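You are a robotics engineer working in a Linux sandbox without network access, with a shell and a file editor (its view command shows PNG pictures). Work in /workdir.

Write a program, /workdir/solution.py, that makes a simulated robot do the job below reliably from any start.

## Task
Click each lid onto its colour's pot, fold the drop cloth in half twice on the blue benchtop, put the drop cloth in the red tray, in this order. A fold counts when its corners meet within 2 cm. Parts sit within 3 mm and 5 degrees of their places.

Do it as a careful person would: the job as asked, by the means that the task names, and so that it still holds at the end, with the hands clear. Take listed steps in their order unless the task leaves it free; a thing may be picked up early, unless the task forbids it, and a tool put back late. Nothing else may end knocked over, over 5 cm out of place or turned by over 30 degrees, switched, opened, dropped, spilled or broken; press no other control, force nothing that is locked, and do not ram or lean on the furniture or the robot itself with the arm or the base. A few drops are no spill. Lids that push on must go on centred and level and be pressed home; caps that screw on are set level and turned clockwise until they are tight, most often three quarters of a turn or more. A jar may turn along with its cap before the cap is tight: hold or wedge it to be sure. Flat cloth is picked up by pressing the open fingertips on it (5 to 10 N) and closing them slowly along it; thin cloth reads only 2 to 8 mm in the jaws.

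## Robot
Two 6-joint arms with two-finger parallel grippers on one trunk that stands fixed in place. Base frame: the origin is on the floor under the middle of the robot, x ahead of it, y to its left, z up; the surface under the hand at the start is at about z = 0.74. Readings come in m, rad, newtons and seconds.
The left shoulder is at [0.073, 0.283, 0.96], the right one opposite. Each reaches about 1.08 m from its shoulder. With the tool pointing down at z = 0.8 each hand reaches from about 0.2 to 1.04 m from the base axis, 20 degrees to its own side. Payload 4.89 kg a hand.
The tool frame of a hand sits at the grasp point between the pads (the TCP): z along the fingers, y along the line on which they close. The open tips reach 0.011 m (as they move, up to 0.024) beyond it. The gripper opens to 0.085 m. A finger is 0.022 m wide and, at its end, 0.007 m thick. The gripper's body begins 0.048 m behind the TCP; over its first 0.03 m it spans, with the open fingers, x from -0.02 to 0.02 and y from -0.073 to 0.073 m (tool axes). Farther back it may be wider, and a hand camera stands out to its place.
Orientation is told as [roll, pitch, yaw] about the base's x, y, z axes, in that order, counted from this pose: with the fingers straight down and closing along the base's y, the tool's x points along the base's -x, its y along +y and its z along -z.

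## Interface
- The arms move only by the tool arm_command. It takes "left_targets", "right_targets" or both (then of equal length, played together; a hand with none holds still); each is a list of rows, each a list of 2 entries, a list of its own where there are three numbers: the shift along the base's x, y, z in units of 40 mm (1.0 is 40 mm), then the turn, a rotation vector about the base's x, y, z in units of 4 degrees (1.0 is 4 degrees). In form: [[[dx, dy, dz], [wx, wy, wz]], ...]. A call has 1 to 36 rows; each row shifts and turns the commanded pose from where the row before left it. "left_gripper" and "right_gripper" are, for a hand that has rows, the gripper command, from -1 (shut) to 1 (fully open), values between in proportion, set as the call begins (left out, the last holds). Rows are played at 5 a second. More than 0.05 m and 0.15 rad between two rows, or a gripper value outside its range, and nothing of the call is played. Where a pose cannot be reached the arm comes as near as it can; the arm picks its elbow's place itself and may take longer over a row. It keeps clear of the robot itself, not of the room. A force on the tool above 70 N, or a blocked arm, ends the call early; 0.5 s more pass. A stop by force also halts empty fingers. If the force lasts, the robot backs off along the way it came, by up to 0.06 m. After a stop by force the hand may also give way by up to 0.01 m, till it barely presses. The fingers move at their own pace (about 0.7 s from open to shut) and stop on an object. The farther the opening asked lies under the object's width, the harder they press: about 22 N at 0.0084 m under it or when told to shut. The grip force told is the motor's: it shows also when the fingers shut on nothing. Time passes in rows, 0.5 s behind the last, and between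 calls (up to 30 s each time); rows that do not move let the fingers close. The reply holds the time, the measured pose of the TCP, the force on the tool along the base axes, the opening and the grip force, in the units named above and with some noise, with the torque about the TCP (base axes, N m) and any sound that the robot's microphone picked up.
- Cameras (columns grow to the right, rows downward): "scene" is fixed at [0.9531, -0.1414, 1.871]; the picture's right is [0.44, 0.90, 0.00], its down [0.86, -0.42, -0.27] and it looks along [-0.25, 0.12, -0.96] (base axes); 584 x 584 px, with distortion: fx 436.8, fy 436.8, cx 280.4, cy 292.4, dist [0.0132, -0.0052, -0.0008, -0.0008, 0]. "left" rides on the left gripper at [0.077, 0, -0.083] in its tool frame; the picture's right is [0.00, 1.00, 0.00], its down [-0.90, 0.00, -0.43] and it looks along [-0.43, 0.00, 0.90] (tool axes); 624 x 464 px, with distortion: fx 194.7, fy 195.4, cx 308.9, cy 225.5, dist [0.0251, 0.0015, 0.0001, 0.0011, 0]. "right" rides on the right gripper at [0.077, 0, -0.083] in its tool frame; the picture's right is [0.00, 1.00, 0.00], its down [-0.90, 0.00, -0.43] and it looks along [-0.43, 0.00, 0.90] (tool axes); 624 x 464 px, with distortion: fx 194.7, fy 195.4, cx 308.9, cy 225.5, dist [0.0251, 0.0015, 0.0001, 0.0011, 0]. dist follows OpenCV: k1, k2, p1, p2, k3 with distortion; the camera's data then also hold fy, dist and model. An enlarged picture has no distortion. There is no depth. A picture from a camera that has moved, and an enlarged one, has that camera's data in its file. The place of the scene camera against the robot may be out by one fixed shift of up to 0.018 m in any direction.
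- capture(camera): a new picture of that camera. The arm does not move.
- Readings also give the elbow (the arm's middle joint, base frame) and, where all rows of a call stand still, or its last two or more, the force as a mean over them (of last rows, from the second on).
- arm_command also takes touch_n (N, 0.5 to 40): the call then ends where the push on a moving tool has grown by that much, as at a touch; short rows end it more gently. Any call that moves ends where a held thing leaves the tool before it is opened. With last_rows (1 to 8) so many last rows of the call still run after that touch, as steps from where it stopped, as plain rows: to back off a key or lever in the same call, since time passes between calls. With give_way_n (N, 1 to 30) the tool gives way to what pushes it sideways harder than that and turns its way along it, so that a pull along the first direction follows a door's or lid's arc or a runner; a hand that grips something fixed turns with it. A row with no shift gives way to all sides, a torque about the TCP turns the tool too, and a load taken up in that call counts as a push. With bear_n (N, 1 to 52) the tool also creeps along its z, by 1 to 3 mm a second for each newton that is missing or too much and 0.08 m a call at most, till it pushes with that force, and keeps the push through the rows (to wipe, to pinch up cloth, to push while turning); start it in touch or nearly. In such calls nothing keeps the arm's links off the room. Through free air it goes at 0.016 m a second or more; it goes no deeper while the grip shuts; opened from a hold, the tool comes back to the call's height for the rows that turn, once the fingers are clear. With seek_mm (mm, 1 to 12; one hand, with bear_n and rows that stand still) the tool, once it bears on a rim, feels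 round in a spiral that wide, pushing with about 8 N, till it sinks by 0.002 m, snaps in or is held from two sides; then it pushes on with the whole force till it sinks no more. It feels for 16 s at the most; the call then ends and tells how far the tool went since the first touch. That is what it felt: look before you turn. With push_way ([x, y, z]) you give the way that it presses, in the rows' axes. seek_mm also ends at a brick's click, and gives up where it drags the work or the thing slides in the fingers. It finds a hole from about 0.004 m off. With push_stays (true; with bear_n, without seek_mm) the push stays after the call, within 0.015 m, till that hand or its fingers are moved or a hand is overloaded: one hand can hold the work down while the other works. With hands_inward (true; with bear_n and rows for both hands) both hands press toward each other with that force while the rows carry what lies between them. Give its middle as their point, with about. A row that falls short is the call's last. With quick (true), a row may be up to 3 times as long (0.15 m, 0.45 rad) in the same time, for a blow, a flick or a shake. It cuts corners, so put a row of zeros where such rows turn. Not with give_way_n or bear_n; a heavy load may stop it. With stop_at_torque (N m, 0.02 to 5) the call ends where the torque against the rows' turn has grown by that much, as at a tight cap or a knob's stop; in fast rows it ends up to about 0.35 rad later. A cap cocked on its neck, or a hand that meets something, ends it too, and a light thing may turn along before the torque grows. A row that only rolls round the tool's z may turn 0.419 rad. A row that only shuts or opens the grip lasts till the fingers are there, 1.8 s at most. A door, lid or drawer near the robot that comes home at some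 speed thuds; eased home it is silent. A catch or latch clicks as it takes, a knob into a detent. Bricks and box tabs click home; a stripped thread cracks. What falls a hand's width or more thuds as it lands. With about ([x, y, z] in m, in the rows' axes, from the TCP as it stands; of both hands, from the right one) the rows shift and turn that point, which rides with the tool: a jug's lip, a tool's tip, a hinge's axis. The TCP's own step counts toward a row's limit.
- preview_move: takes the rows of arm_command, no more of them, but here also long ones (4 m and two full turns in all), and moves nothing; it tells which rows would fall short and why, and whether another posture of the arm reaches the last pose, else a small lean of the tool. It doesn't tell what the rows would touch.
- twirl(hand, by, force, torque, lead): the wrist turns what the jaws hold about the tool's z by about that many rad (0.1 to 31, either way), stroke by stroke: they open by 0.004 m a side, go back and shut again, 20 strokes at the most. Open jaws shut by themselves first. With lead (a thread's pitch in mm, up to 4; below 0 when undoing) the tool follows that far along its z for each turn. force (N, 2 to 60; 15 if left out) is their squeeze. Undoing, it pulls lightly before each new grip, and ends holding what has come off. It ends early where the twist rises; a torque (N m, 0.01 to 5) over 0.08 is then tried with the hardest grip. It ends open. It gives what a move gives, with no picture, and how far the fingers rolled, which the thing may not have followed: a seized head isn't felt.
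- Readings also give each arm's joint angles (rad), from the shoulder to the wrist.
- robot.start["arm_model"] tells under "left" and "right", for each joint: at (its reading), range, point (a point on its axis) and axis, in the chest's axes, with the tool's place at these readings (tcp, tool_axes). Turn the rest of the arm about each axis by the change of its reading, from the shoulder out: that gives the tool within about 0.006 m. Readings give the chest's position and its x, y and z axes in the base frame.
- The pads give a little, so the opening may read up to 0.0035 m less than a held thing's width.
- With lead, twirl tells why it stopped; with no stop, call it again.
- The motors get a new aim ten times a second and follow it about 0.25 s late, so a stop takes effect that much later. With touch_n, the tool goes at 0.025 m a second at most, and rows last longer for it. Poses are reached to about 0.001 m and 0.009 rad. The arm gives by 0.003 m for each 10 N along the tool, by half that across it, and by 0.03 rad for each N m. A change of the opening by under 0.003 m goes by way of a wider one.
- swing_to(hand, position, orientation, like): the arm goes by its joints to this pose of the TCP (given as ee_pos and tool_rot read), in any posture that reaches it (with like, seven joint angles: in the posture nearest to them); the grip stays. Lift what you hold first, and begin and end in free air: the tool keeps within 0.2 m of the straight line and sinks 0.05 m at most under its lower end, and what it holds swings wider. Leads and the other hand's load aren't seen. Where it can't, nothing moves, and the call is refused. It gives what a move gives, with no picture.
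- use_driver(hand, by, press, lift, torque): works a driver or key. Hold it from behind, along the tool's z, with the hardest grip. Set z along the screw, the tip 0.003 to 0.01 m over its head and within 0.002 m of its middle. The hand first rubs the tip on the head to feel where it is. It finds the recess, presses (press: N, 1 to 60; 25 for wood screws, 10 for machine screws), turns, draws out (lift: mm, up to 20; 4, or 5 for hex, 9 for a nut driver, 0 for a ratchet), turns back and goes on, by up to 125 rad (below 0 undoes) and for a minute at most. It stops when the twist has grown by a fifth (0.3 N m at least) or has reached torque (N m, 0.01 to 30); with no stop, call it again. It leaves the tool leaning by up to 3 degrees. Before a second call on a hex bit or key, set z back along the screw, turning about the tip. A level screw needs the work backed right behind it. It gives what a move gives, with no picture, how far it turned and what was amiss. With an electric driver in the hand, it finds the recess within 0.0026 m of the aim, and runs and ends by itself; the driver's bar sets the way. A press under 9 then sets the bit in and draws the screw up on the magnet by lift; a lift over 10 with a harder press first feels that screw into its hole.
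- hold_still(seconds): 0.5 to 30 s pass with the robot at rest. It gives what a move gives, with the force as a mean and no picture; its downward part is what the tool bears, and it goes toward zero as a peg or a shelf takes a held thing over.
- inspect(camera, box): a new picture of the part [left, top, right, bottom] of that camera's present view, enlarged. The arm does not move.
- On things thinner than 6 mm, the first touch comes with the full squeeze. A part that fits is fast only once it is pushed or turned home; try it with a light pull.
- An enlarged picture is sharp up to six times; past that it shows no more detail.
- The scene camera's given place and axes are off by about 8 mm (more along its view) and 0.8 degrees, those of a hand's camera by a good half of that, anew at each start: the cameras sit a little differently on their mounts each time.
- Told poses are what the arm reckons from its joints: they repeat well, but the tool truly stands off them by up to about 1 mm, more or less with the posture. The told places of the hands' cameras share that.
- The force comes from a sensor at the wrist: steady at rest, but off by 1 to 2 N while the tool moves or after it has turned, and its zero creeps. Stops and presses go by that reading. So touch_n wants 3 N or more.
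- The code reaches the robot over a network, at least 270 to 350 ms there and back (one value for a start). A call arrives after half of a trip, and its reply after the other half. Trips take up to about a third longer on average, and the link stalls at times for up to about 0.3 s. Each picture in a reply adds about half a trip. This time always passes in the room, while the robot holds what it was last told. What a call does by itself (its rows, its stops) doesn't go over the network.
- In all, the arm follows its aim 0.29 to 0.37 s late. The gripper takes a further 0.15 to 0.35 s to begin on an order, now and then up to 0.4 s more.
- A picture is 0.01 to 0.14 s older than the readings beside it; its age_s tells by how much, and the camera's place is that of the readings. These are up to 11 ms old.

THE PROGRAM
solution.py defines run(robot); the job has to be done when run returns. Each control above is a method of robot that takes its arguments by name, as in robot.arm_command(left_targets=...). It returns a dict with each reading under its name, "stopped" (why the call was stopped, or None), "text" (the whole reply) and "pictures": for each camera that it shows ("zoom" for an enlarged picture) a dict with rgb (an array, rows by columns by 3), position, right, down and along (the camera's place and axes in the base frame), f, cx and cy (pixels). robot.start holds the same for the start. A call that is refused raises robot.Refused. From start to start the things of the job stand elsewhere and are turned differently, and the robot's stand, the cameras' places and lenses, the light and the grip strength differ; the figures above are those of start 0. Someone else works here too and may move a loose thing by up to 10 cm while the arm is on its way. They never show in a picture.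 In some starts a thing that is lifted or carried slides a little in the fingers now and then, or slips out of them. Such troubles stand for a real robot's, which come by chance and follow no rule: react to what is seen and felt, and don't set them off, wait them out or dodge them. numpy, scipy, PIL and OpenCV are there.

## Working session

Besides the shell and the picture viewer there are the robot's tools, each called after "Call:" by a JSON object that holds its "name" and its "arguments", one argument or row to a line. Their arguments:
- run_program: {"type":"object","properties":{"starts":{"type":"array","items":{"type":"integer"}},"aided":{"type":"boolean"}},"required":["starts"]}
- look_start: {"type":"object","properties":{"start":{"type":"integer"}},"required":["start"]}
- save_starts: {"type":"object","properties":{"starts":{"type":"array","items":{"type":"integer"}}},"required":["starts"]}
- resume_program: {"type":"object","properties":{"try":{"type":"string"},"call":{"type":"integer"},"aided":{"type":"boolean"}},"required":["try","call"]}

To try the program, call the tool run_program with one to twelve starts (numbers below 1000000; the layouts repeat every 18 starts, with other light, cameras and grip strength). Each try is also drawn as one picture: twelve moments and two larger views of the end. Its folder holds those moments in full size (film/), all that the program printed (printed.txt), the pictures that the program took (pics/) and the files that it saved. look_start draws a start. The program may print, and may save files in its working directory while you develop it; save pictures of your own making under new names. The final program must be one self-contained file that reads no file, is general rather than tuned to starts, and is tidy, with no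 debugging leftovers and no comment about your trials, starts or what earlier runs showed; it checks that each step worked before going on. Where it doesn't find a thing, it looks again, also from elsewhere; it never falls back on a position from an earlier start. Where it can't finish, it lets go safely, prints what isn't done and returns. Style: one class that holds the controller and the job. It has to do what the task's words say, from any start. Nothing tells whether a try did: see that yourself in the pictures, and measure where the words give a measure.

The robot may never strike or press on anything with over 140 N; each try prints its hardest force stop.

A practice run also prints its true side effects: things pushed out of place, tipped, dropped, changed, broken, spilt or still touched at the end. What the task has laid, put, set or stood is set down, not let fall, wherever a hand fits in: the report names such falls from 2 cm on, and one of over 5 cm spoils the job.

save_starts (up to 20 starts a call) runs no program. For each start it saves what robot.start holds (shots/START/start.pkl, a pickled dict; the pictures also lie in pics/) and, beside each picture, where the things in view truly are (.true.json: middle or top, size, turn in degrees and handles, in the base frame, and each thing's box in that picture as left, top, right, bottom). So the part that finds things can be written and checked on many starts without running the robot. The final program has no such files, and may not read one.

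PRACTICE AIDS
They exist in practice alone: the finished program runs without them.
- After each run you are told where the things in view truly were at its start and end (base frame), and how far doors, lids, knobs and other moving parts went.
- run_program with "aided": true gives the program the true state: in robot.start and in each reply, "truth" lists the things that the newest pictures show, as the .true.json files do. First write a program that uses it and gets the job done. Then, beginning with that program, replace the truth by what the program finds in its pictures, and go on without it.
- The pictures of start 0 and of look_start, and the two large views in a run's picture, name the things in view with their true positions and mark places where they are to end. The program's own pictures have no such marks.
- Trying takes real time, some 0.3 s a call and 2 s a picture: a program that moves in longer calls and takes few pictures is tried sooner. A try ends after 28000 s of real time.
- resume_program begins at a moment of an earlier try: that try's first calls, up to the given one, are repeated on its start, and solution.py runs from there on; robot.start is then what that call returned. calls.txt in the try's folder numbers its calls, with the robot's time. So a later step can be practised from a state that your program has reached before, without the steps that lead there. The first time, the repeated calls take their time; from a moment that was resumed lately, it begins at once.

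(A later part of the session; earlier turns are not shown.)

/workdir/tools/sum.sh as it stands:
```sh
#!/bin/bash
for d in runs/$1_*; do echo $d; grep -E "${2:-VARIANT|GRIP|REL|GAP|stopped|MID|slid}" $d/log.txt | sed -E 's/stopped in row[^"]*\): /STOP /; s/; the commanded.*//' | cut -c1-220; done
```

Call:
{"name": "run_program", "arguments": {
  "starts": [1,19,13,31,37,49,16,34],
  "aided": true
}}

```text
start 1: the program ran to its end; ended at 44 s after 27 calls; force stops 0; side effects: none; picture: runs/011_start1/film.png
truly, at the start (base frame, m): red pot lid middle [0.741, 0.264, 0.746], turned 4.0 degrees; orange pot lid middle [0.611, 0.209, 0.746], turned -29.0 degrees; yellow pot lid middle [0.692, 0.331, 0.746], turned -31.0 degrees; green pot lid middle [0.667, 0.42, 0.746], turned -95.0 degrees; blue pot lid middle [0.74, 0.511, 0.746], turned -67.0 degrees; purple pot lid middle [0.765, 0.349, 0.746], turned -170.0 degrees; pink pot lid middle [0.822, 0.455, 0.746], turned 171.0 degrees; black pot lid middle [0.596, 0.325, 0.746], turned -121.0 degrees; drop cloth middle [0.79, -0.09, 0.741], its own corners [[0.638, 0.107, 0.741], [0.643, -0.29, 0.741], [0.94, -0.283, 0.741], [0.935, 0.105, 0.741]], 100% lying open; blue benchtop top [0.935, -0.05, 0.74], turned 0.0 degrees; cloth tray top [0.901, -0.447, 0.744], turned -88.0 degrees; paint pot set middle [0.865, 0.285, 0.758], turned -90.0 degrees; red tray middle [0.901, -0.447, 0.755], turned -88.0 degrees
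truly, at the end (base frame, m): red pot lid middle [0.741, 0.264, 0.746], turned 4.0 degrees; orange pot lid middle [0.611, 0.209, 0.746], turned -29.0 degrees; yellow pot lid middle [0.692, 0.331, 0.746], turned -31.0 degrees; green pot lid middle [0.667, 0.42, 0.746], turned -95.0 degrees; blue pot lid middle [0.74, 0.511, 0.746], turned -67.0 degrees; purple pot lid middle [0.765, 0.349, 0.746], turned -170.0 degrees; pink pot lid middle [0.822, 0.455, 0.746], turned 171.0 degrees; black pot lid middle [0.596, 0.325, 0.746], turned -121.0 degrees; drop cloth middle [0.745, -0.047, 0.743], its own corners [[0.574, 0.105, 0.741], [0.704, -0.272, 0.741], [0.883, -0.199, 0.743], [0.652, 0.103, 0.749]], 65% lying open; blue benchtop top [0.935, -0.05, 0.74], turned 0.0 degrees; cloth tray top [0.901, -0.447, 0.744], turned -88.0 degrees; paint pot set middle [0.865, 0.285, 0.758], turned -90.0 degrees; red tray middle [0.901, -0.447, 0.755], turned -88.0 degrees

start 19: the program ran to its end; ended at 32 s after 20 calls; force stops 0; side effects: none; picture: runs/011_start19/film.png
truly, at the start (base frame, m): red pot lid middle [0.741, 0.264, 0.746], turned 4.0 degrees; orange pot lid middle [0.611, 0.209, 0.746], turned -29.0 degrees; yellow pot lid middle [0.692, 0.331, 0.746], turned -31.0 degrees; green pot lid middle [0.667, 0.42, 0.746], turned -95.0 degrees; blue pot lid middle [0.74, 0.511, 0.746], turned -67.0 degrees; purple pot lid middle [0.765, 0.349, 0.746], turned -170.0 degrees; pink pot lid middle [0.822, 0.455, 0.746], turned 171.0 degrees; black pot lid middle [0.596, 0.325, 0.746], turned -121.0 degrees; drop cloth middle [0.79, -0.09, 0.741], its own corners [[0.638, 0.107, 0.741], [0.643, -0.29, 0.741], [0.94, -0.283, 0.741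], [0.935, 0.105, 0.741]], 100% lying open; blue benchtop top [0.935, -0.05, 0.74], turned 0.0 degrees; cloth tray top [0.901, -0.447, 0.744], turned -88.0 degrees; paint pot set middle [0.865, 0.285, 0.758], turned -90.0 degrees
truly, at the end (base frame, m): red pot lid middle [0.741, 0.264, 0.746], turned 4.0 degrees; orange pot lid middle [0.611, 0.209, 0.746], turned -29.0 degrees; yellow pot lid middle [0.692, 0.331, 0.746], turned -31.0 degrees; green pot lid middle [0.667, 0.42, 0.746], turned -95.0 degrees; blue pot lid middle [0.74, 0.511, 0.746], turned -67.0 degrees; purple pot lid middle [0.765, 0.349, 0.746], turned -170.0 degrees; pink pot lid middle [0.822, 0.455, 0.746], turned 171.0 degrees; black pot lid middle [0.596, 0.325, 0.746], turned -121.0 degrees; drop cloth middle [0.713, -0.093, 0.743], its own corners [[0.658, 0.107, 0.741], [0.654, -0.29, 0.741], [0.68, -0.272, 0.756], [0.669, 0.094, 0.745]], 45% lying open; blue benchtop top [0.935, -0.05, 0.74], turned 0.0 degrees; cloth tray top [0.901, -0.447, 0.744], turned -88.0 degrees; paint pot set middle [0.865, 0.285, 0.758], turned -90.0 degrees; red tray middle [0.901, -0.447, 0.755], turned -88.0 degrees

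start 13: the program ran to its end; ended at 53 s after 33 calls; force stops 0; side effects: none; picture: runs/011_start13/film.png
truly, at the start (base frame, m): red pot lid middle [0.615, 0.26, 0.746], turned -79.0 degrees; orange pot lid middle [0.63, 0.364, 0.746], turned -10.0 degrees; yellow pot lid middle [0.632, 0.433, 0.746], turned 131.0 degrees; green pot lid middle [0.631, 0.529, 0.746], turned 51.0 degrees; blue pot lid middle [0.739, 0.294, 0.746], turned -99.0 degrees; purple pot lid middle [0.707, 0.2, 0.746], turned 118.0 degrees; pink pot lid middle [0.727, 0.376, 0.746], turned -140.0 degrees; black pot lid middle [0.775, 0.532, 0.746], turned 120.0 degrees; drop cloth middle [0.786, -0.043, 0.741], its own corners [[0.622, 0.144, 0.741], [0.652, -0.252, 0.741], [0.948, -0.227, 0.741], [0.919, 0.16, 0.741]], 100% lying open; blue benchtop top [0.935, 0.0, 0.74], turned 0.0 degrees; cloth tray top [0.896, -0.389, 0.744], turned -111.0 degrees; paint pot set middle [0.865, 0.335, 0.758], turned -90.0 degrees
truly, at the end (base frame, m): red pot lid middle [0.615, 0.26, 0.746], turned -79.0 degrees; orange pot lid middle [0.63, 0.364, 0.746], turned -10.0 degrees; yellow pot lid middle [0.632, 0.433, 0.746], turned 131.0 degrees; green pot lid middle [0.631, 0.529, 0.746], turned 51.0 degrees; blue pot lid middle [0.739, 0.294, 0.746], turned -99.0 degrees; purple pot lid middle [0.707, 0.2, 0.746], turned 118.0 degrees; pink pot lid middle [0.727, 0.376, 0.746], turned -140.0 degrees; black pot lid middle [0.775, 0.532, 0.746], turned 120.0 degrees; drop cloth middle [0.728, -0.066, 0.743], its own corners [[0.64, 0.123, 0.741], [0.695, -0.271, 0.741], [0.686, -0.266, 0.755], [0.629, 0.107, 0.75]], 52% lying open; blue benchtop top [0.935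, 0.0, 0.74], turned 0.0 degrees; cloth tray top [0.896, -0.389, 0.744], turned -111.0 degrees; red tray middle [0.896, -0.389, 0.755], turned -111.0 degrees; paint pot set middle [0.865, 0.335, 0.758], turned -90.0 degrees

start 31: the program ran to its end; ended at 31 s after 20 calls; force stops 0; side effects: none; picture: runs/011_start31/film.png
truly, at the start (base frame, m): red pot lid middle [0.615, 0.26, 0.746], turned -79.0 degrees; orange pot lid middle [0.63, 0.364, 0.746], turned -10.0 degrees; yellow pot lid middle [0.632, 0.433, 0.746], turned 131.0 degrees; green pot lid middle [0.631, 0.529, 0.746], turned 51.0 degrees; blue pot lid middle [0.739, 0.294, 0.746], turned -99.0 degrees; purple pot lid middle [0.707, 0.2, 0.746], turned 118.0 degrees; pink pot lid middle [0.727, 0.376, 0.746], turned -140.0 degrees; black pot lid middle [0.775, 0.532, 0.746], turned 120.0 degrees; drop cloth middle [0.786, -0.043, 0.741], its own corners [[0.622, 0.144, 0.741], [0.652, -0.252, 0.741], [0.948, -0.227, 0.741], [0.919, 0.16, 0.741]], 100% lying open; blue benchtop top [0.935, 0.0, 0.74], turned 0.0 degrees; cloth tray top [0.896, -0.389, 0.744], turned -111.0 degrees; paint pot set middle [0.865, 0.335, 0.758], turned -90.0 degrees
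truly, at the end (base frame, m): red pot lid middle [0.615, 0.26, 0.746], turned -79.0 degrees; orange pot lid middle [0.63, 0.364, 0.746], turned -10.0 degrees; yellow pot lid middle [0.632, 0.433, 0.746], turned 131.0 degrees; green pot lid middle [0.631, 0.529, 0.746], turned 51.0 degrees; blue pot lid middle [0.739, 0.294, 0.746], turned -99.0 degrees; purple pot lid middle [0.707, 0.2, 0.746], turned 118.0 degrees; pink pot lid middle [0.727, 0.376, 0.746], turned -140.0 degrees; black pot lid middle [0.775, 0.532, 0.746], turned 120.0 degrees; drop cloth middle [0.716, -0.046, 0.742], its own corners [[0.635, 0.145, 0.741], [0.673, -0.249, 0.741], [0.7, -0.234, 0.756], [0.645, 0.127, 0.764]], 47% lying open; blue benchtop top [0.935, 0.0, 0.74], turned 0.0 degrees; cloth tray top [0.896, -0.389, 0.744], turned -111.0 degrees; red tray middle [0.896, -0.389, 0.755], turned -111.0 degrees; paint pot set middle [0.865, 0.335, 0.758], turned -90.0 degrees

start 37: the program ran to its end; ended at 49 s after 33 calls; force stops 0; side effects: none; picture: runs/011_start37/film.png
truly, at the start (base frame, m): red pot lid middle [0.741, 0.264, 0.746], turned 4.0 degrees; orange pot lid middle [0.611, 0.209, 0.746], turned -29.0 degrees; yellow pot lid middle [0.692, 0.331, 0.746], turned -31.0 degrees; green pot lid middle [0.667, 0.42, 0.746], turned -95.0 degrees; blue pot lid middle [0.74, 0.511, 0.746], turned -67.0 degrees; purple pot lid middle [0.765, 0.349, 0.746], turned -170.0 degrees; pink pot lid middle [0.822, 0.455, 0.746], turned 171.0 degrees; black pot lid middle [0.596, 0.325, 0.746], turned -121.0 degrees; drop cloth middle [0.79, -0.09, 0.741], its own corners [[0.638, 0.107, 0.741], [0.643, -0.29, 0.741], [0.94, -0.283, 0.741],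 [0.935, 0.105, 0.741]], 100% lying open; blue benchtop top [0.935, -0.05, 0.74], turned 0.0 degrees; cloth tray top [0.901, -0.447, 0.744], turned -88.0 degrees; paint pot set middle [0.865, 0.285, 0.758], turned -90.0 degrees
truly, at the end (base frame, m): red pot lid middle [0.741, 0.264, 0.746], turned 4.0 degrees; orange pot lid middle [0.611, 0.209, 0.746], turned -29.0 degrees; yellow pot lid middle [0.692, 0.331, 0.746], turned -31.0 degrees; green pot lid middle [0.667, 0.42, 0.746], turned -95.0 degrees; blue pot lid middle [0.74, 0.511, 0.746], turned -67.0 degrees; purple pot lid middle [0.765, 0.349, 0.746], turned -170.0 degrees; pink pot lid middle [0.822, 0.455, 0.746], turned 171.0 degrees; black pot lid middle [0.596, 0.325, 0.746], turned -121.0 degrees; drop cloth middle [0.731, -0.11, 0.742], its own corners [[0.651, 0.083, 0.741], [0.688, -0.313, 0.741], [0.718, -0.299, 0.765], [0.671, 0.068, 0.757]], 47% lying open; blue benchtop top [0.935, -0.05, 0.74], turned 0.0 degrees; cloth tray top [0.901, -0.447, 0.744], turned -88.0 degrees; red tray middle [0.901, -0.447, 0.755], turned -88.0 degrees; paint pot set middle [0.865, 0.285, 0.758], turned -90.0 degrees

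start 49: the program ran to its end; ended at 50 s after 30 calls; force stops 0; side effects: drop cloth is still touched; picture: runs/011_start49/film.png
truly, at the start (base frame, m): red pot lid middle [0.615, 0.26, 0.746], turned -79.0 degrees; orange pot lid middle [0.63, 0.364, 0.746], turned -10.0 degrees; yellow pot lid middle [0.632, 0.433, 0.746], turned 131.0 degrees; green pot lid middle [0.631, 0.529, 0.746], turned 51.0 degrees; blue pot lid middle [0.739, 0.294, 0.746], turned -99.0 degrees; purple pot lid middle [0.707, 0.2, 0.746], turned 118.0 degrees; pink pot lid middle [0.727, 0.376, 0.746], turned -140.0 degrees; black pot lid middle [0.775, 0.532, 0.746], turned 120.0 degrees; drop cloth middle [0.786, -0.043, 0.741], its own corners [[0.622, 0.144, 0.741], [0.652, -0.252, 0.741], [0.948, -0.227, 0.741], [0.919, 0.16, 0.741]], 100% lying open; blue benchtop top [0.935, 0.0, 0.74], turned 0.0 degrees; cloth tray top [0.896, -0.389, 0.744], turned -111.0 degrees
truly, at the end (base frame, m): red pot lid middle [0.615, 0.26, 0.746], turned -79.0 degrees; orange pot lid middle [0.63, 0.364, 0.746], turned -10.0 degrees; yellow pot lid middle [0.632, 0.433, 0.746], turned 131.0 degrees; green pot lid middle [0.631, 0.529, 0.746], turned 51.0 degrees; blue pot lid middle [0.739, 0.294, 0.746], turned -99.0 degrees; purple pot lid middle [0.707, 0.2, 0.746], turned 118.0 degrees; pink pot lid middle [0.727, 0.376, 0.746], turned -140.0 degrees; black pot lid middle [0.775, 0.532, 0.746], turned 120.0 degrees; drop cloth middle [0.815, -0.048, 0.741], its own corners [[0.635, 0.123, 0.741], [0.704, -0.268, 0.741], [0.988, -0.219, 0.741], [0.912, 0.159, 0.745]], 100% lying open; blue benchtop top [0.935, 0.0, 0.74], turned 0.0 degrees; cloth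 tray top [0.896, -0.389, 0.744], turned -111.0 degrees; paint pot set middle [0.865, 0.335, 0.758], turned -90.0 degrees; red tray middle [0.896, -0.389, 0.755], turned -111.0 degrees

start 16: the program crashed; ended at 41 s after 24 calls; force stops 0; side effects: drop cloth is still touched; picture: runs/011_start16/film.png
truly, at the start (base frame, m): red pot lid middle [0.755, 0.17, 0.746], turned 15.0 degrees; orange pot lid middle [0.613, 0.212, 0.746], turned -37.0 degrees; yellow pot lid middle [0.673, 0.071, 0.746], turned -12.0 degrees; green pot lid middle [0.853, 0.376, 0.746], turned 32.0 degrees; blue pot lid middle [0.65, 0.139, 0.746], turned -169.0 degrees; purple pot lid middle [0.747, 0.067, 0.746], turned 25.0 degrees; pink pot lid middle [0.677, 0.398, 0.746], turned 114.0 degrees; black pot lid middle [0.771, 0.346, 0.746], turned 65.0 degrees; drop cloth middle [0.784, -0.201, 0.741], its own corners [[0.62, -0.014, 0.741], [0.65, -0.41, 0.741], [0.946, -0.384, 0.741], [0.917, 0.002, 0.741]], 100% lying open; blue benchtop top [0.935, -0.15, 0.74], turned 0.0 degrees; cloth tray top [0.762, -0.546, 0.744], turned -91.0 degrees; red tray middle [0.762, -0.546, 0.755], turned -91.0 degrees; paint pot set middle [0.865, 0.185, 0.758], turned -90.0 degrees
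truly, at the end (base frame, m): red pot lid middle [0.755, 0.17, 0.746], turned 15.0 degrees; orange pot lid middle [0.613, 0.212, 0.746], turned -37.0 degrees; yellow pot lid middle [0.673, 0.071, 0.746], turned -12.0 degrees; green pot lid middle [0.853, 0.376, 0.746], turned 32.0 degrees; blue pot lid middle [0.65, 0.139, 0.746], turned -169.0 degrees; purple pot lid middle [0.747, 0.067, 0.746], turned 25.0 degrees; pink pot lid middle [0.677, 0.398, 0.746], turned 114.0 degrees; black pot lid middle [0.771, 0.346, 0.746], turned 65.0 degrees; drop cloth middle [0.761, -0.181, 0.753], its own corners [[0.591, -0.025, 0.741], [0.704, -0.405, 0.741], [0.774, -0.357, 0.742], [0.78, -0.013, 0.87]], 67% lying open; blue benchtop top [0.935, -0.15, 0.74], turned 0.0 degrees; cloth tray top [0.762, -0.546, 0.744], turned -91.0 degrees; red tray middle [0.762, -0.546, 0.755], turned -91.0 degrees; paint pot set middle [0.865, 0.185, 0.758], turned -90.0 degrees
Traceback (most recent call last):
  File "solution.py", line 164, in run
    b.play({h:[at(h,t,w) for t in np.linspace(0.6,1,12)[1:]] for h in H}); c=look(); rel('down')
    ~~~~~~^^^^^^^^^^^^^^^^^^^^^^^^^^^^^^^^^^^^^^^^^^^^^^^^^^^^^^^^^^^^^^^
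  File "solution.py", line 35, in play
    s.r=s.robot.arm_command(**a)
        ~~~~~~~~~~~~~~~~~~~^^^^^
Refused: row 1 steps farther than a row can; nothing moved

start 34: the program ran to its end; ended at 43 s after 28 calls; force stops 0; side effects: none; picture: runs/011_start34/film.png
truly, at the start (base frame, m): red pot lid middle [0.755, 0.17, 0.746], turned 15.0 degrees; orange pot lid middle [0.613, 0.212, 0.746], turned -37.0 degrees; yellow pot lid middle [0.673, 0.071, 0.746], turned -12.0 degrees; green pot lid middle [0.853, 0.376, 0.746], turned 32.0 degrees; blue pot lid middle [0.65, 0.139, 0.746], turned -169.0 degrees; purple pot lid middle [0.747, 0.067, 0.746], turned 25.0 degrees; pink pot lid middle [0.677, 0.398, 0.746], turned 114.0 degrees; black pot lid middle [0.771, 0.346, 0.746], turned 65.0 degrees; drop cloth middle [0.784, -0.201, 0.741], its own corners [[0.62, -0.014, 0.741], [0.65, -0.41, 0.741], [0.946, -0.384, 0.741], [0.917, 0.002, 0.741]], 100% lying open; blue benchtop top [0.935, -0.15, 0.74], turned 0.0 degrees; cloth tray top [0.762, -0.546, 0.744], turned -91.0 degrees; red tray middle [0.762, -0.546, 0.755], turned -91.0 degrees; paint pot set middle [0.865, 0.185, 0.758], turned -90.0 degrees
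truly, at the end (base frame, m): red pot lid middle [0.755, 0.17, 0.746], turned 15.0 degrees; orange pot lid middle [0.613, 0.212, 0.746], turned -37.0 degrees; yellow pot lid middle [0.673, 0.071, 0.746], turned -12.0 degrees; green pot lid middle [0.853, 0.376, 0.746], turned 32.0 degrees; blue pot lid middle [0.65, 0.139, 0.746], turned -169.0 degrees; purple pot lid middle [0.747, 0.067, 0.746], turned 25.0 degrees; pink pot lid middle [0.677, 0.398, 0.746], turned 114.0 degrees; black pot lid middle [0.771, 0.346, 0.746], turned 65.0 degrees; drop cloth middle [0.723, -0.216, 0.743], its own corners [[0.637, -0.029, 0.741], [0.688, -0.42, 0.741], [0.709, -0.395, 0.762], [0.678, -0.035, 0.744]], 45% lying open; blue benchtop top [0.935, -0.15, 0.74], turned 0.0 degrees; cloth tray top [0.762, -0.546, 0.744], turned -91.0 degrees; red tray middle [0.762, -0.546, 0.755], turned -91.0 degrees; paint pot set middle [0.865, 0.185, 0.758], turned -90.0 degrees
```

```bash
cd /workdir; tools/sum.sh 011 | sed 's/np.float64//g'
```

```text
runs/011_start1
VARIANT {} 22:31:50
GRIP [('left', 0.0021, 22.1), ('right', 0.0013, 21.8)]
REL pinch [[-1, 3, -1], [-2, 3, 0]] D 371 T 1.3
REL up [[0, 4, -1], [-1, 3, 0]] D 364 T 1.6
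None 26.3 ('left', [0.8683, 0.1013, 0.8572], [3.1, 1.2, -1.9], 0.0021, 22.2) ('right', [0.8725, -0.2801, 0.8567], [0.7, 6.0, -1.5], 0.0, 17.5) ['STOP the held thing left the tool
REL tension [(-0.1), (-0.1), (0.6), (0.8), (0.8), (-0.0), (0.2), (0.6)]
REL down [[1, 4, 0], [222, -87, -15]] D 394 T 1.7
GAP 1 [[78, -3, 8], [180, 71, 2]] 0.76 0.65 22:34:30
runs/011_start13
VARIANT {'lean': 5, 'lean1': 35, 'in': 0.028} 22:32:31
GRIP [('left', 0.0016, 37.9), ('right', 0.0, 30.1)]
lift 20.8 ('right', [0.9584, -0.2086, 0.7696], [1.8, -0.5, 0.5], 0.0, 29.3) ['STOP the held thing left the tool
GRIP [('right', 0.0, 29.3)]
GRIP [('right', 0.0016, 37.6)]
REL pinch [[-2, 3, -1], [-2, 2, 0]] D 365 T 3.9
REL up [[0, 4, -1], [0, 3, -1]] D 359 T 1.7
REL tension [(1.2), (2.7)]
REL down [[2, 3, -1], [0, 2, 0]] D 365 T 3.5
GAP 1 [[-13, -14, 9], [-8, 6, 14]] 0.773 0.52 22:35:34
runs/011_start16
VARIANT {'phi1': 45, 'lean1': 0} 22:31:50
GRIP [('left', 0.0017, 24.4), ('right', 0.0, 20.2)]
GRIP [('right', 0.0017, 24.6)]
REL pinch [[-3, 2, 0], [-3, 2, 1]] D 371 T -1.4
REL up [[-2, 2, 0], [-3, 2, 0]] D 363 T -1.4
REL tension [(0.0), (0.4), (0.3), (0.6), (1.0), (1.9)]
None 39.5 ('left', [0.7708, -0.0212, 0.8903], [-0.1, 2.9, 2.2], 0.0017, 24.4) ('right', [0.8134, -0.3947, 0.8904], [-0.9, -0.7, -1.2], 0.0, 20.5) ['STOP the held thing left the tool
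runs/011_start19
VARIANT {'in': 0.032} 22:31:50
GRIP [('left', 0.0019, 30.4), ('right', 0.0019, 30.5)]
REL pinch [[-4, 5, 0], [-3, 3, -1]] D 361 T 4.8
REL up [[-2, 5, 0], [0, 3, -2]] D 356 T 3.4
REL tension [(1.5)]
REL down [[0, 5, 0], [0, 3, 0]] D 355 T 6.7
GAP 1 [[11, -13, 4], [26, 18, 15]] 0.764 0.45 22:33:41
runs/011_start31
VARIANT {'in': 0.032, 'lat': 0.01, 'slack': 0.012} 22:32:27
GRIP [('left', 0.002, 24.7), ('right', 0.002, 24.6)]
REL pinch [[-8, 8, -1], [-6, 11, -1]] D 352 T 4.9
REL up [[-4, 11, -2], [-2, 11, -3]] D 348 T 2.7
REL tension [(1.8)]
REL down [[1, 11, 0], [1, 11, -1]] D 330 T -0.5
GAP 1 [[9, -19, 23], [28, 13, 15]] 0.764 0.47 22:34:19
runs/011_start34
VARIANT {'in': 0.032, 'lat': 0.01} 22:31:50
lift 10.7 ('left', [0.9149, -0.0133, 0.7753], [-0.6, -1.7, 0.0], 0.0019, 41.4) ('right', [0.9414, -0.3689, 0.7725], [2.8, 1.9, -3.2], 0.0, 33.1) ['STOP the held thing left the tool
GRIP [('left', 0.0019, 41.4), ('right', 0.0, 33.1)]
GRIP [('right', 0.0019, 40.3)]
REL pinch [[-8, 8, -3], [6, -4, -1]] D 350 T 4.4
REL up [[-4, 10, -4], [4, -7, 0]] D 343 T 4.4
REL tension [(0.8), (1.3), (2.5)]
REL down [[2, 11, -2], [1, -8, 0]] D 352 T 4.9
GAP 1 [[40, -11, 3], [24, 22, 21]] 0.766 0.45 22:34:31
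runs/011_start37
VARIANT {'slack': 0.012} 22:31:50
GRIP [('left', 0.002, 32.0), ('right', 0.0, 31.8)]
lift 19.9 ('right', [0.9305, -0.2707, 0.7723], [-0.9, -1.1, 0.7], 0.0, 24.5) ['STOP the held thing left the tool
GRIP [('right', 0.0, 24.5)]
GRIP [('right', 0.0017, 33.3)]
REL pinch [[-2, 3, -1], [1, -1, 8]] D 369 T 2.8
REL up [[0, 2, -1], [-3, -2, 8]] D 362 T 2.4
REL tension [(1.3), (2.3)]
REL down [[0, 2, 0], [-6, -2, 5]] D 346 T 2.0
GAP 1 [[18, -17, 16], [31, 11, 24]] 0.765 0.47 22:34:54
runs/011_start49
VARIANT {'in': 0.018, 'lat': 0.008, 'end': 30} 22:31:51
GRIP [('left', 0.0012, 29.8), ('right', 0.0, 23.8)]
GRIP [('right', 0.0, 23.9)]
GRIP [('right', 0.0, 24.3)]
GRIP [('right', 0.0, 23.5)]
GRIP [('right', 0.0, 23.6)]
```

```bash
cd /workdir && ls && ls runs | tail -20 && cat tools/log.py tools/base0.py tools/cl.py && cat tools/e8.py
```

```text
pics
runs
shots
solution.py
start0
tools
009_start1
009_start13
009_start14
009_start16
009_start2
009_start9
010_start1
010_start12
010_start13
010_start19
010_start31
010_start8
011_start1
011_start13
011_start16
011_start19
011_start31
011_start34
011_start37
011_start49
import builtins
_LOG=[]
def print(*a):
    if not _LOG: _LOG.append(open('log.txt','w'))
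    builtins.print(*a,file=_LOG[0],flush=True)
import numpy as np, time, pickle, cv2
from scipy.spatial.transform import Rotation as Rot
DOWN=np.diag([-1.,1,-1])
def att(yaw=0,lean=0,roll=0):
    # lean>0: fingers point forward (+x before yaw)
    return (Rot.from_euler('z',yaw,degrees=True)*Rot.from_euler('y',-lean,degrees=True)*Rot.from_euler('x',roll,degrees=True)).as_matrix()@DOWN
class B:
    def __init__(s,robot):
        s.robot=robot; s.r=robot.start; s.cmd={h:s.pose(h) for h in('left','right')}; s.truth=s.r.get('truth')
    def pose(s,h):
        return np.array(s.r[h+'_ee_pos']),Rot.from_euler('xyz',s.r[h+'_tool_rot']).as_matrix()@DOWN
    def T(s,name):
        for t in s.truth:
            if t['name']==name: return t
    def cap(s,c):
        r=s.robot.capture(camera=c); s.truth=r.get('truth'); return r['pictures'][c]
    def zoom(s,c,box):
        r=s.robot.inspect(camera=c,box=box); return r['pictures']['zoom']
    def play(s,paths,grip={},log=None,**kw):
        n=max(len(p) for p in paths.values())
        for k in range(0,n,36):
            a=dict(kw)
            for h,path in paths.items():
                path=list(path)+[path[-1]]*(n-len(path))
                rows=[];p0,R0=s.cmd[h]
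                for p,R in path[k:k+36]:
                    rows.append([((p-p0)/0.04).tolist(),(Rot.from_matrix(R@R0.T).as_rotvec(degrees=True)/4).tolist()]);p0,R0=p,R
                a[h+'_targets']=rows; s.cmd[h]=(p0,R0)
                if h in grip: a[h+'_gripper']=float(np.clip(grip[h]/0.0425-1,-1,1))
            s.r=s.robot.arm_command(**a)
            if s.r['stopped']:
                for h in paths: s.cmd[h]=s.pose(h)
                break
        extra=[l for l in s.r['text'].split('\n') if not l.startswith(('left_','right_','chest','clock','left joints','right joints'))]
        if log or extra:
            print(log,s.r['clock'],*[(h,s.r[h+'_ee_pos'],s.r[h+'_force'],s.r[h+'_opening'],s.r[h+'_finger_force']) for h in paths],extra)
        return s.r
    def line(s,a,b,step=0.04,turn=0.13,n=None):
        w=Rot.from_matrix(b[1]@a[1].T).as_rotvec(); pb=np.array(b[0],float)
        n=n or max(1,int(np.ceil(max(np.linalg.norm(pb-a[0])/step,np.linalg.norm(w)/turn))))
        return [(a[0]+(pb-a[0])*k/n,Rot.from_rotvec(w*k/n).as_matrix()@a[1]) for k in range(1,n+1)]
    def go(s,h,p,R=None,g=None,step=0.04,rest=0,**kw):
        R=s.cmd[h][1] if R is None else R
        path=s.line(s.cmd[h],(p,R),step); path+=[path[-1]]*rest
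        return s.play({h:path},{} if g is None else {h:g},**kw)
    def stay(s,h,n=1,g=None,**kw):
        return s.play({h:[s.cmd[h]]*n},{} if g is None else {h:g},**kw)
import json,os
Z=np.array([0,0,1.]); TIP=0.0243
def variant():
    import fcntl
    with open('/workdir/tools/queue.json','r+') as f:
        q=json.load(f); v=q.pop(0); f.seek(0); f.truncate(); json.dump(q,f)
    print('VARIANT',v,time.strftime('%H:%M:%S')); return v
def unit(v): v=np.array(v,float); return v/np.linalg.norm(v)
def rot(axis,deg): return Rot.from_rotvec(unit(axis)*np.radians(deg)).as_matrix()
def tcp(tip,R): return (np.array(tip)-TIP*R[:,2],R)
def flat(p,z=0.74): return np.array([p[0],p[1],z])
class C(B):
    def corners(s): return np.array(s.T('drop cloth')['own_corners'])
    def scene(s,tag):
        p=s.robot.start['pictures']['scene']; d=s.mid-p['position']; z=d@p['along']
        u=p['cx']+p['f']*(d@p['right'])/z; v=p['cy']+p['f']*(d@p['down'])/z; w=p['f']*0.27/z
        r=s.robot.inspect(camera='scene',box=[int(np.clip(x,0,584)) for x in (u-w,v-w,u+w,v+w)]); s.truth=r['truth']
        t=s.T('drop cloth')
        if t is None: s.cap('left'); t=s.T('drop cloth')
        print(tag,t and (t['own_corners'],t['top_z'],t['lies_open']))
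    def multi(s,poses,step=0.04,g=None,rest=0,**kw):
        n=max(len(s.line(s.cmd[h],poses[h],step)) for h in poses)
        return s.play({h:s.line(s.cmd[h],poses[h],n=n)+[poses[h]]*rest for h in poses},{} if g is None else {h:g for h in poses},**kw)
    def pinch(s,h,P,R,op,f=7):
        s.multi({h:tcp(P-0.005*Z,R)},step=0.002,touch_n=4,log='touch')
        s.stay(h,3,bear_n=f,push_way=[0,0,-1])
        for g in np.arange(op-0.01,0.005,-0.01): s.stay(h,2,g=g,bear_n=f,push_way=[0,0,-1])
        s.stay(h,2,g=0.0005,bear_n=f,push_way=[0,0,-1],log='close')
        s.cmd[h]=s.pose(h)
        s.stay(h,2,g=0,log='shut')
        s.go(h,s.cmd[h][0]+0.01*Z,rest=1,log='lift'); s.cmd[h]=s.pose(h)
    def park(s):
        s.multi({'left':(np.array([0.55,0.42,0.98]),att()),'right':(np.array([0.55,-0.5,0.98]),att())})
    def fold(s,P,Q,R0,R1,op,f=7,hgt=0.42,zend=0.015,wide=0.06):
        H=list(P)
        s.multi({h:tcp(P[h]+0.07*Z,R0[h]) for h in H},g=op)
        s.multi({h:tcp(P[h]+0.015*Z,R0[h]) for h in H},step=0.02,rest=1,log='above')
        for h in H: s.pinch(h,P[h],R0[h],op,f)
        for h in H: s.cap(h)
        s.scene('pinched')
        def arc(t0,t1,n):
            paths={}
            for h in H:
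                L=np.linalg.norm(Q[h]-P[h]); w=Rot.from_matrix(R1[h]@R0[h].T).as_rotvec()
                paths[h]=[tcp(P[h]+(Q[h]-P[h])*(0.5*(1-np.cos(t))/2+0.5*t/np.pi)+Z*(0.007+(zend-0.007)*t/np.pi+hgt*L*np.sin(t)),Rot.from_rotvec(w*t/np.pi).as_matrix()@R0[h]) for t in np.linspace(t0,t1,n+1)[1:]]
            s.play(paths,log='arc')
        arc(0,np.pi/2,14)
        for h in H: s.cap(h)
        s.scene('top')
        arc(np.pi/2,np.pi,16)
        for h in H: s.cap(h)
        s.scene('down')
        s.multi({h:s.cmd[h] for h in H},g=0.03,log='open')
        s.multi({h:(s.cmd[h][0]-0.04*R1[h][:,2]+0.02*Z,R1[h]) for h in H},step=0.008,g=wide)
        s.multi({h:(s.cmd[h][0]+0.08*Z,R1[h]) for h in H})
        s.park(); s.scene('end')
PT=np.array([0.008,0,0.0243])
def tcp(tip,R): return (np.array(tip)-R@PT,R)
def run(robot):
    V=variant(); b=C(robot); H=('left','right'); G=V.get
    def look():
        for cam in ('right','left','scene'):
            b.cap(cam)
            if b.T('drop cloth'): return b.corners()
    c=b.corners(); b.mid=mid=c.mean(0)
    iFL,iFR,iNL,iNR=[int(np.argmax((c[:,:2]-mid[:2])@s)) for s in ([1,1],[1,-1],[-1,1],[-1,-1])]
    FL,FR,NL,NR=[flat(c[i]) for i in (iFL,iFR,iNL,iNR)]
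    u=unit(FL+FR-NL-NR); v=np.cross(Z,u); yaw=np.degrees(np.arctan2(u[1],u[0]))
    tip=lambda h: b.pose(h)[0]+b.pose(h)[1]@PT
    def hold(H,n,g,**kw): b.play({h:[b.cmd[h]]*n for h in H},{} if g is None else {h:g for h in H},**kw)
    def pinch(P,R0,op,f,z=0.004):
        H=list(P)
        b.multi({h:tcp(P[h]+0.04*Z,R0[h]) for h in H},g=op)
        b.multi({h:tcp(P[h]+z*Z,R0[h]) for h in H},step=0.015,rest=1,log='above')
        hold(H,3,None,bear_n=f,push_way=[0,0,-1],log='bear')
        hold(H,2,0.0005,bear_n=f,push_way=[0,0,-1],log='close')
        for h in H: b.cmd[h]=b.pose(h)
        b.multi({h:(b.cmd[h][0]+0.012*Z,R0[h]) for h in H},g=0,step=0.005,rest=1,log='lift')
        for h in H: b.cmd[h]=b.pose(h)
        print('GRIP',[(h,b.r[h+'_opening'],b.r[h+'_finger_force']) for h in H])
        return [h for h in H if b.r[h+'_opening']<0.0005]
    def gaps(tag,c,pairs): print('GAP',tag,[np.round(1000*np.array([u,v,Z])@(c[i]-c[j])).astype(int).tolist() for i,j in pairs],b.T('drop cloth')['top_z'],b.T('drop cloth')['lies_open'],time.strftime('%H:%M:%S'))
    sg={'left':1,'right':-1}; iF={'left':iFL,'right':iFR}; iN={'left':iNL,'right':iNR}
    def rel(tag): print('REL',tag,[np.round(1000*np.array([u,sg[h]*v,Z])@(c[iF[h]]-tip(h))).astype(int).tolist() for h in H],'D %.0f'%(1000*np.linalg.norm(tip('left')-tip('right'))),'T %.1f'%((np.array(b.r['right_force'])-b.r['left_force'])@v/2))
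    ins=G('in',0.022); op=ins+0.007; lat=G('lat',0.004)
    R0={h:att(yaw-sg[h]*45,G('lean',20)) for h in H}
    R1={h:rot(v,-G('end',45))@att(yaw-sg[h]*G('phi1',90),G('lean1',20)) for h in H}
    todo=H
    for k in range(5):
        todo=pinch({h:flat(c[iF[h]])-(ins-op/2)*unit(u+sg[h]*v)+lat*unit(u-sg[h]*v) for h in todo},R0,op,G('f',8)); c=look()
        if not todo: break
    else: return
    rel('pinch')
    P={h:flat(tip(h)) for h in H}; M=flat((c[iNL]+c[iNR])/2); D=np.linalg.norm(P['left']-P['right'])
    v=unit(flat(c[iNL])-flat(c[iNR])); u=np.cross(v,Z)
    Q={h:M+G('e',0.008)*u+sg[h]*D/2*v for h in H}
    def at(h,t,w):
        L=np.linalg.norm(Q[h]-P[h]); r=Rot.from_matrix(R1[h]@R0[h].T).as_rotvec()
        return tcp(P[h]+sg[h]*v*w+(Q[h]-P[h])*(0.5*(1-np.cos(t*np.pi))/2+0.5*t)+Z*(0.01+(0.018-0.01)*t+G('hgt',0.42)*L*np.sin(t*np.pi)),Rot.from_rotvec(r*min(1,t/0.5)).as_matrix()@R0[h])
    w=-0.004
    b.play({h:[at(h,t,w) for t in np.linspace(0,0.25,9)[1:]]+[at(h,0.25,w)]*2 for h in H}); c=look(); rel('up')
    if G('tense',1):
        T0=(np.array(b.r['right_force'])-b.r['left_force'])@v/2; tr=[]
        for k in range(8):
            w+=0.002; b.play({h:[at(h,0.25,w)]*3 for h in H})
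            T=(np.array(b.r['right_force'])-b.r['left_force'])@v/2-T0; tr.append(round(T,1))
            if T>1.5: break
        print('REL tension',tr); w-=G('slack',0.001)
    b.play({h:[at(h,t,w) for t in np.linspace(0.25,0.6,9)[1:]] for h in H})
    for h in H: b.zoom(h,[165,115,455,345])
    b.play({h:[at(h,t,w) for t in np.linspace(0.6,1,12)[1:]] for h in H}); c=look(); rel('down')
    for h in H: b.zoom(h,[215,165,405,335])
    hold(H,1,0.02,log='open')
    b.multi({h:(b.cmd[h][0]-0.06*R1[h][:,2]+0.02*Z,R1[h]) for h in H},step=0.012,rest=2)
    b.scene('end'); c=look(); gaps('1',c,[(iFL,iNL),(iFR,iNR)])
```

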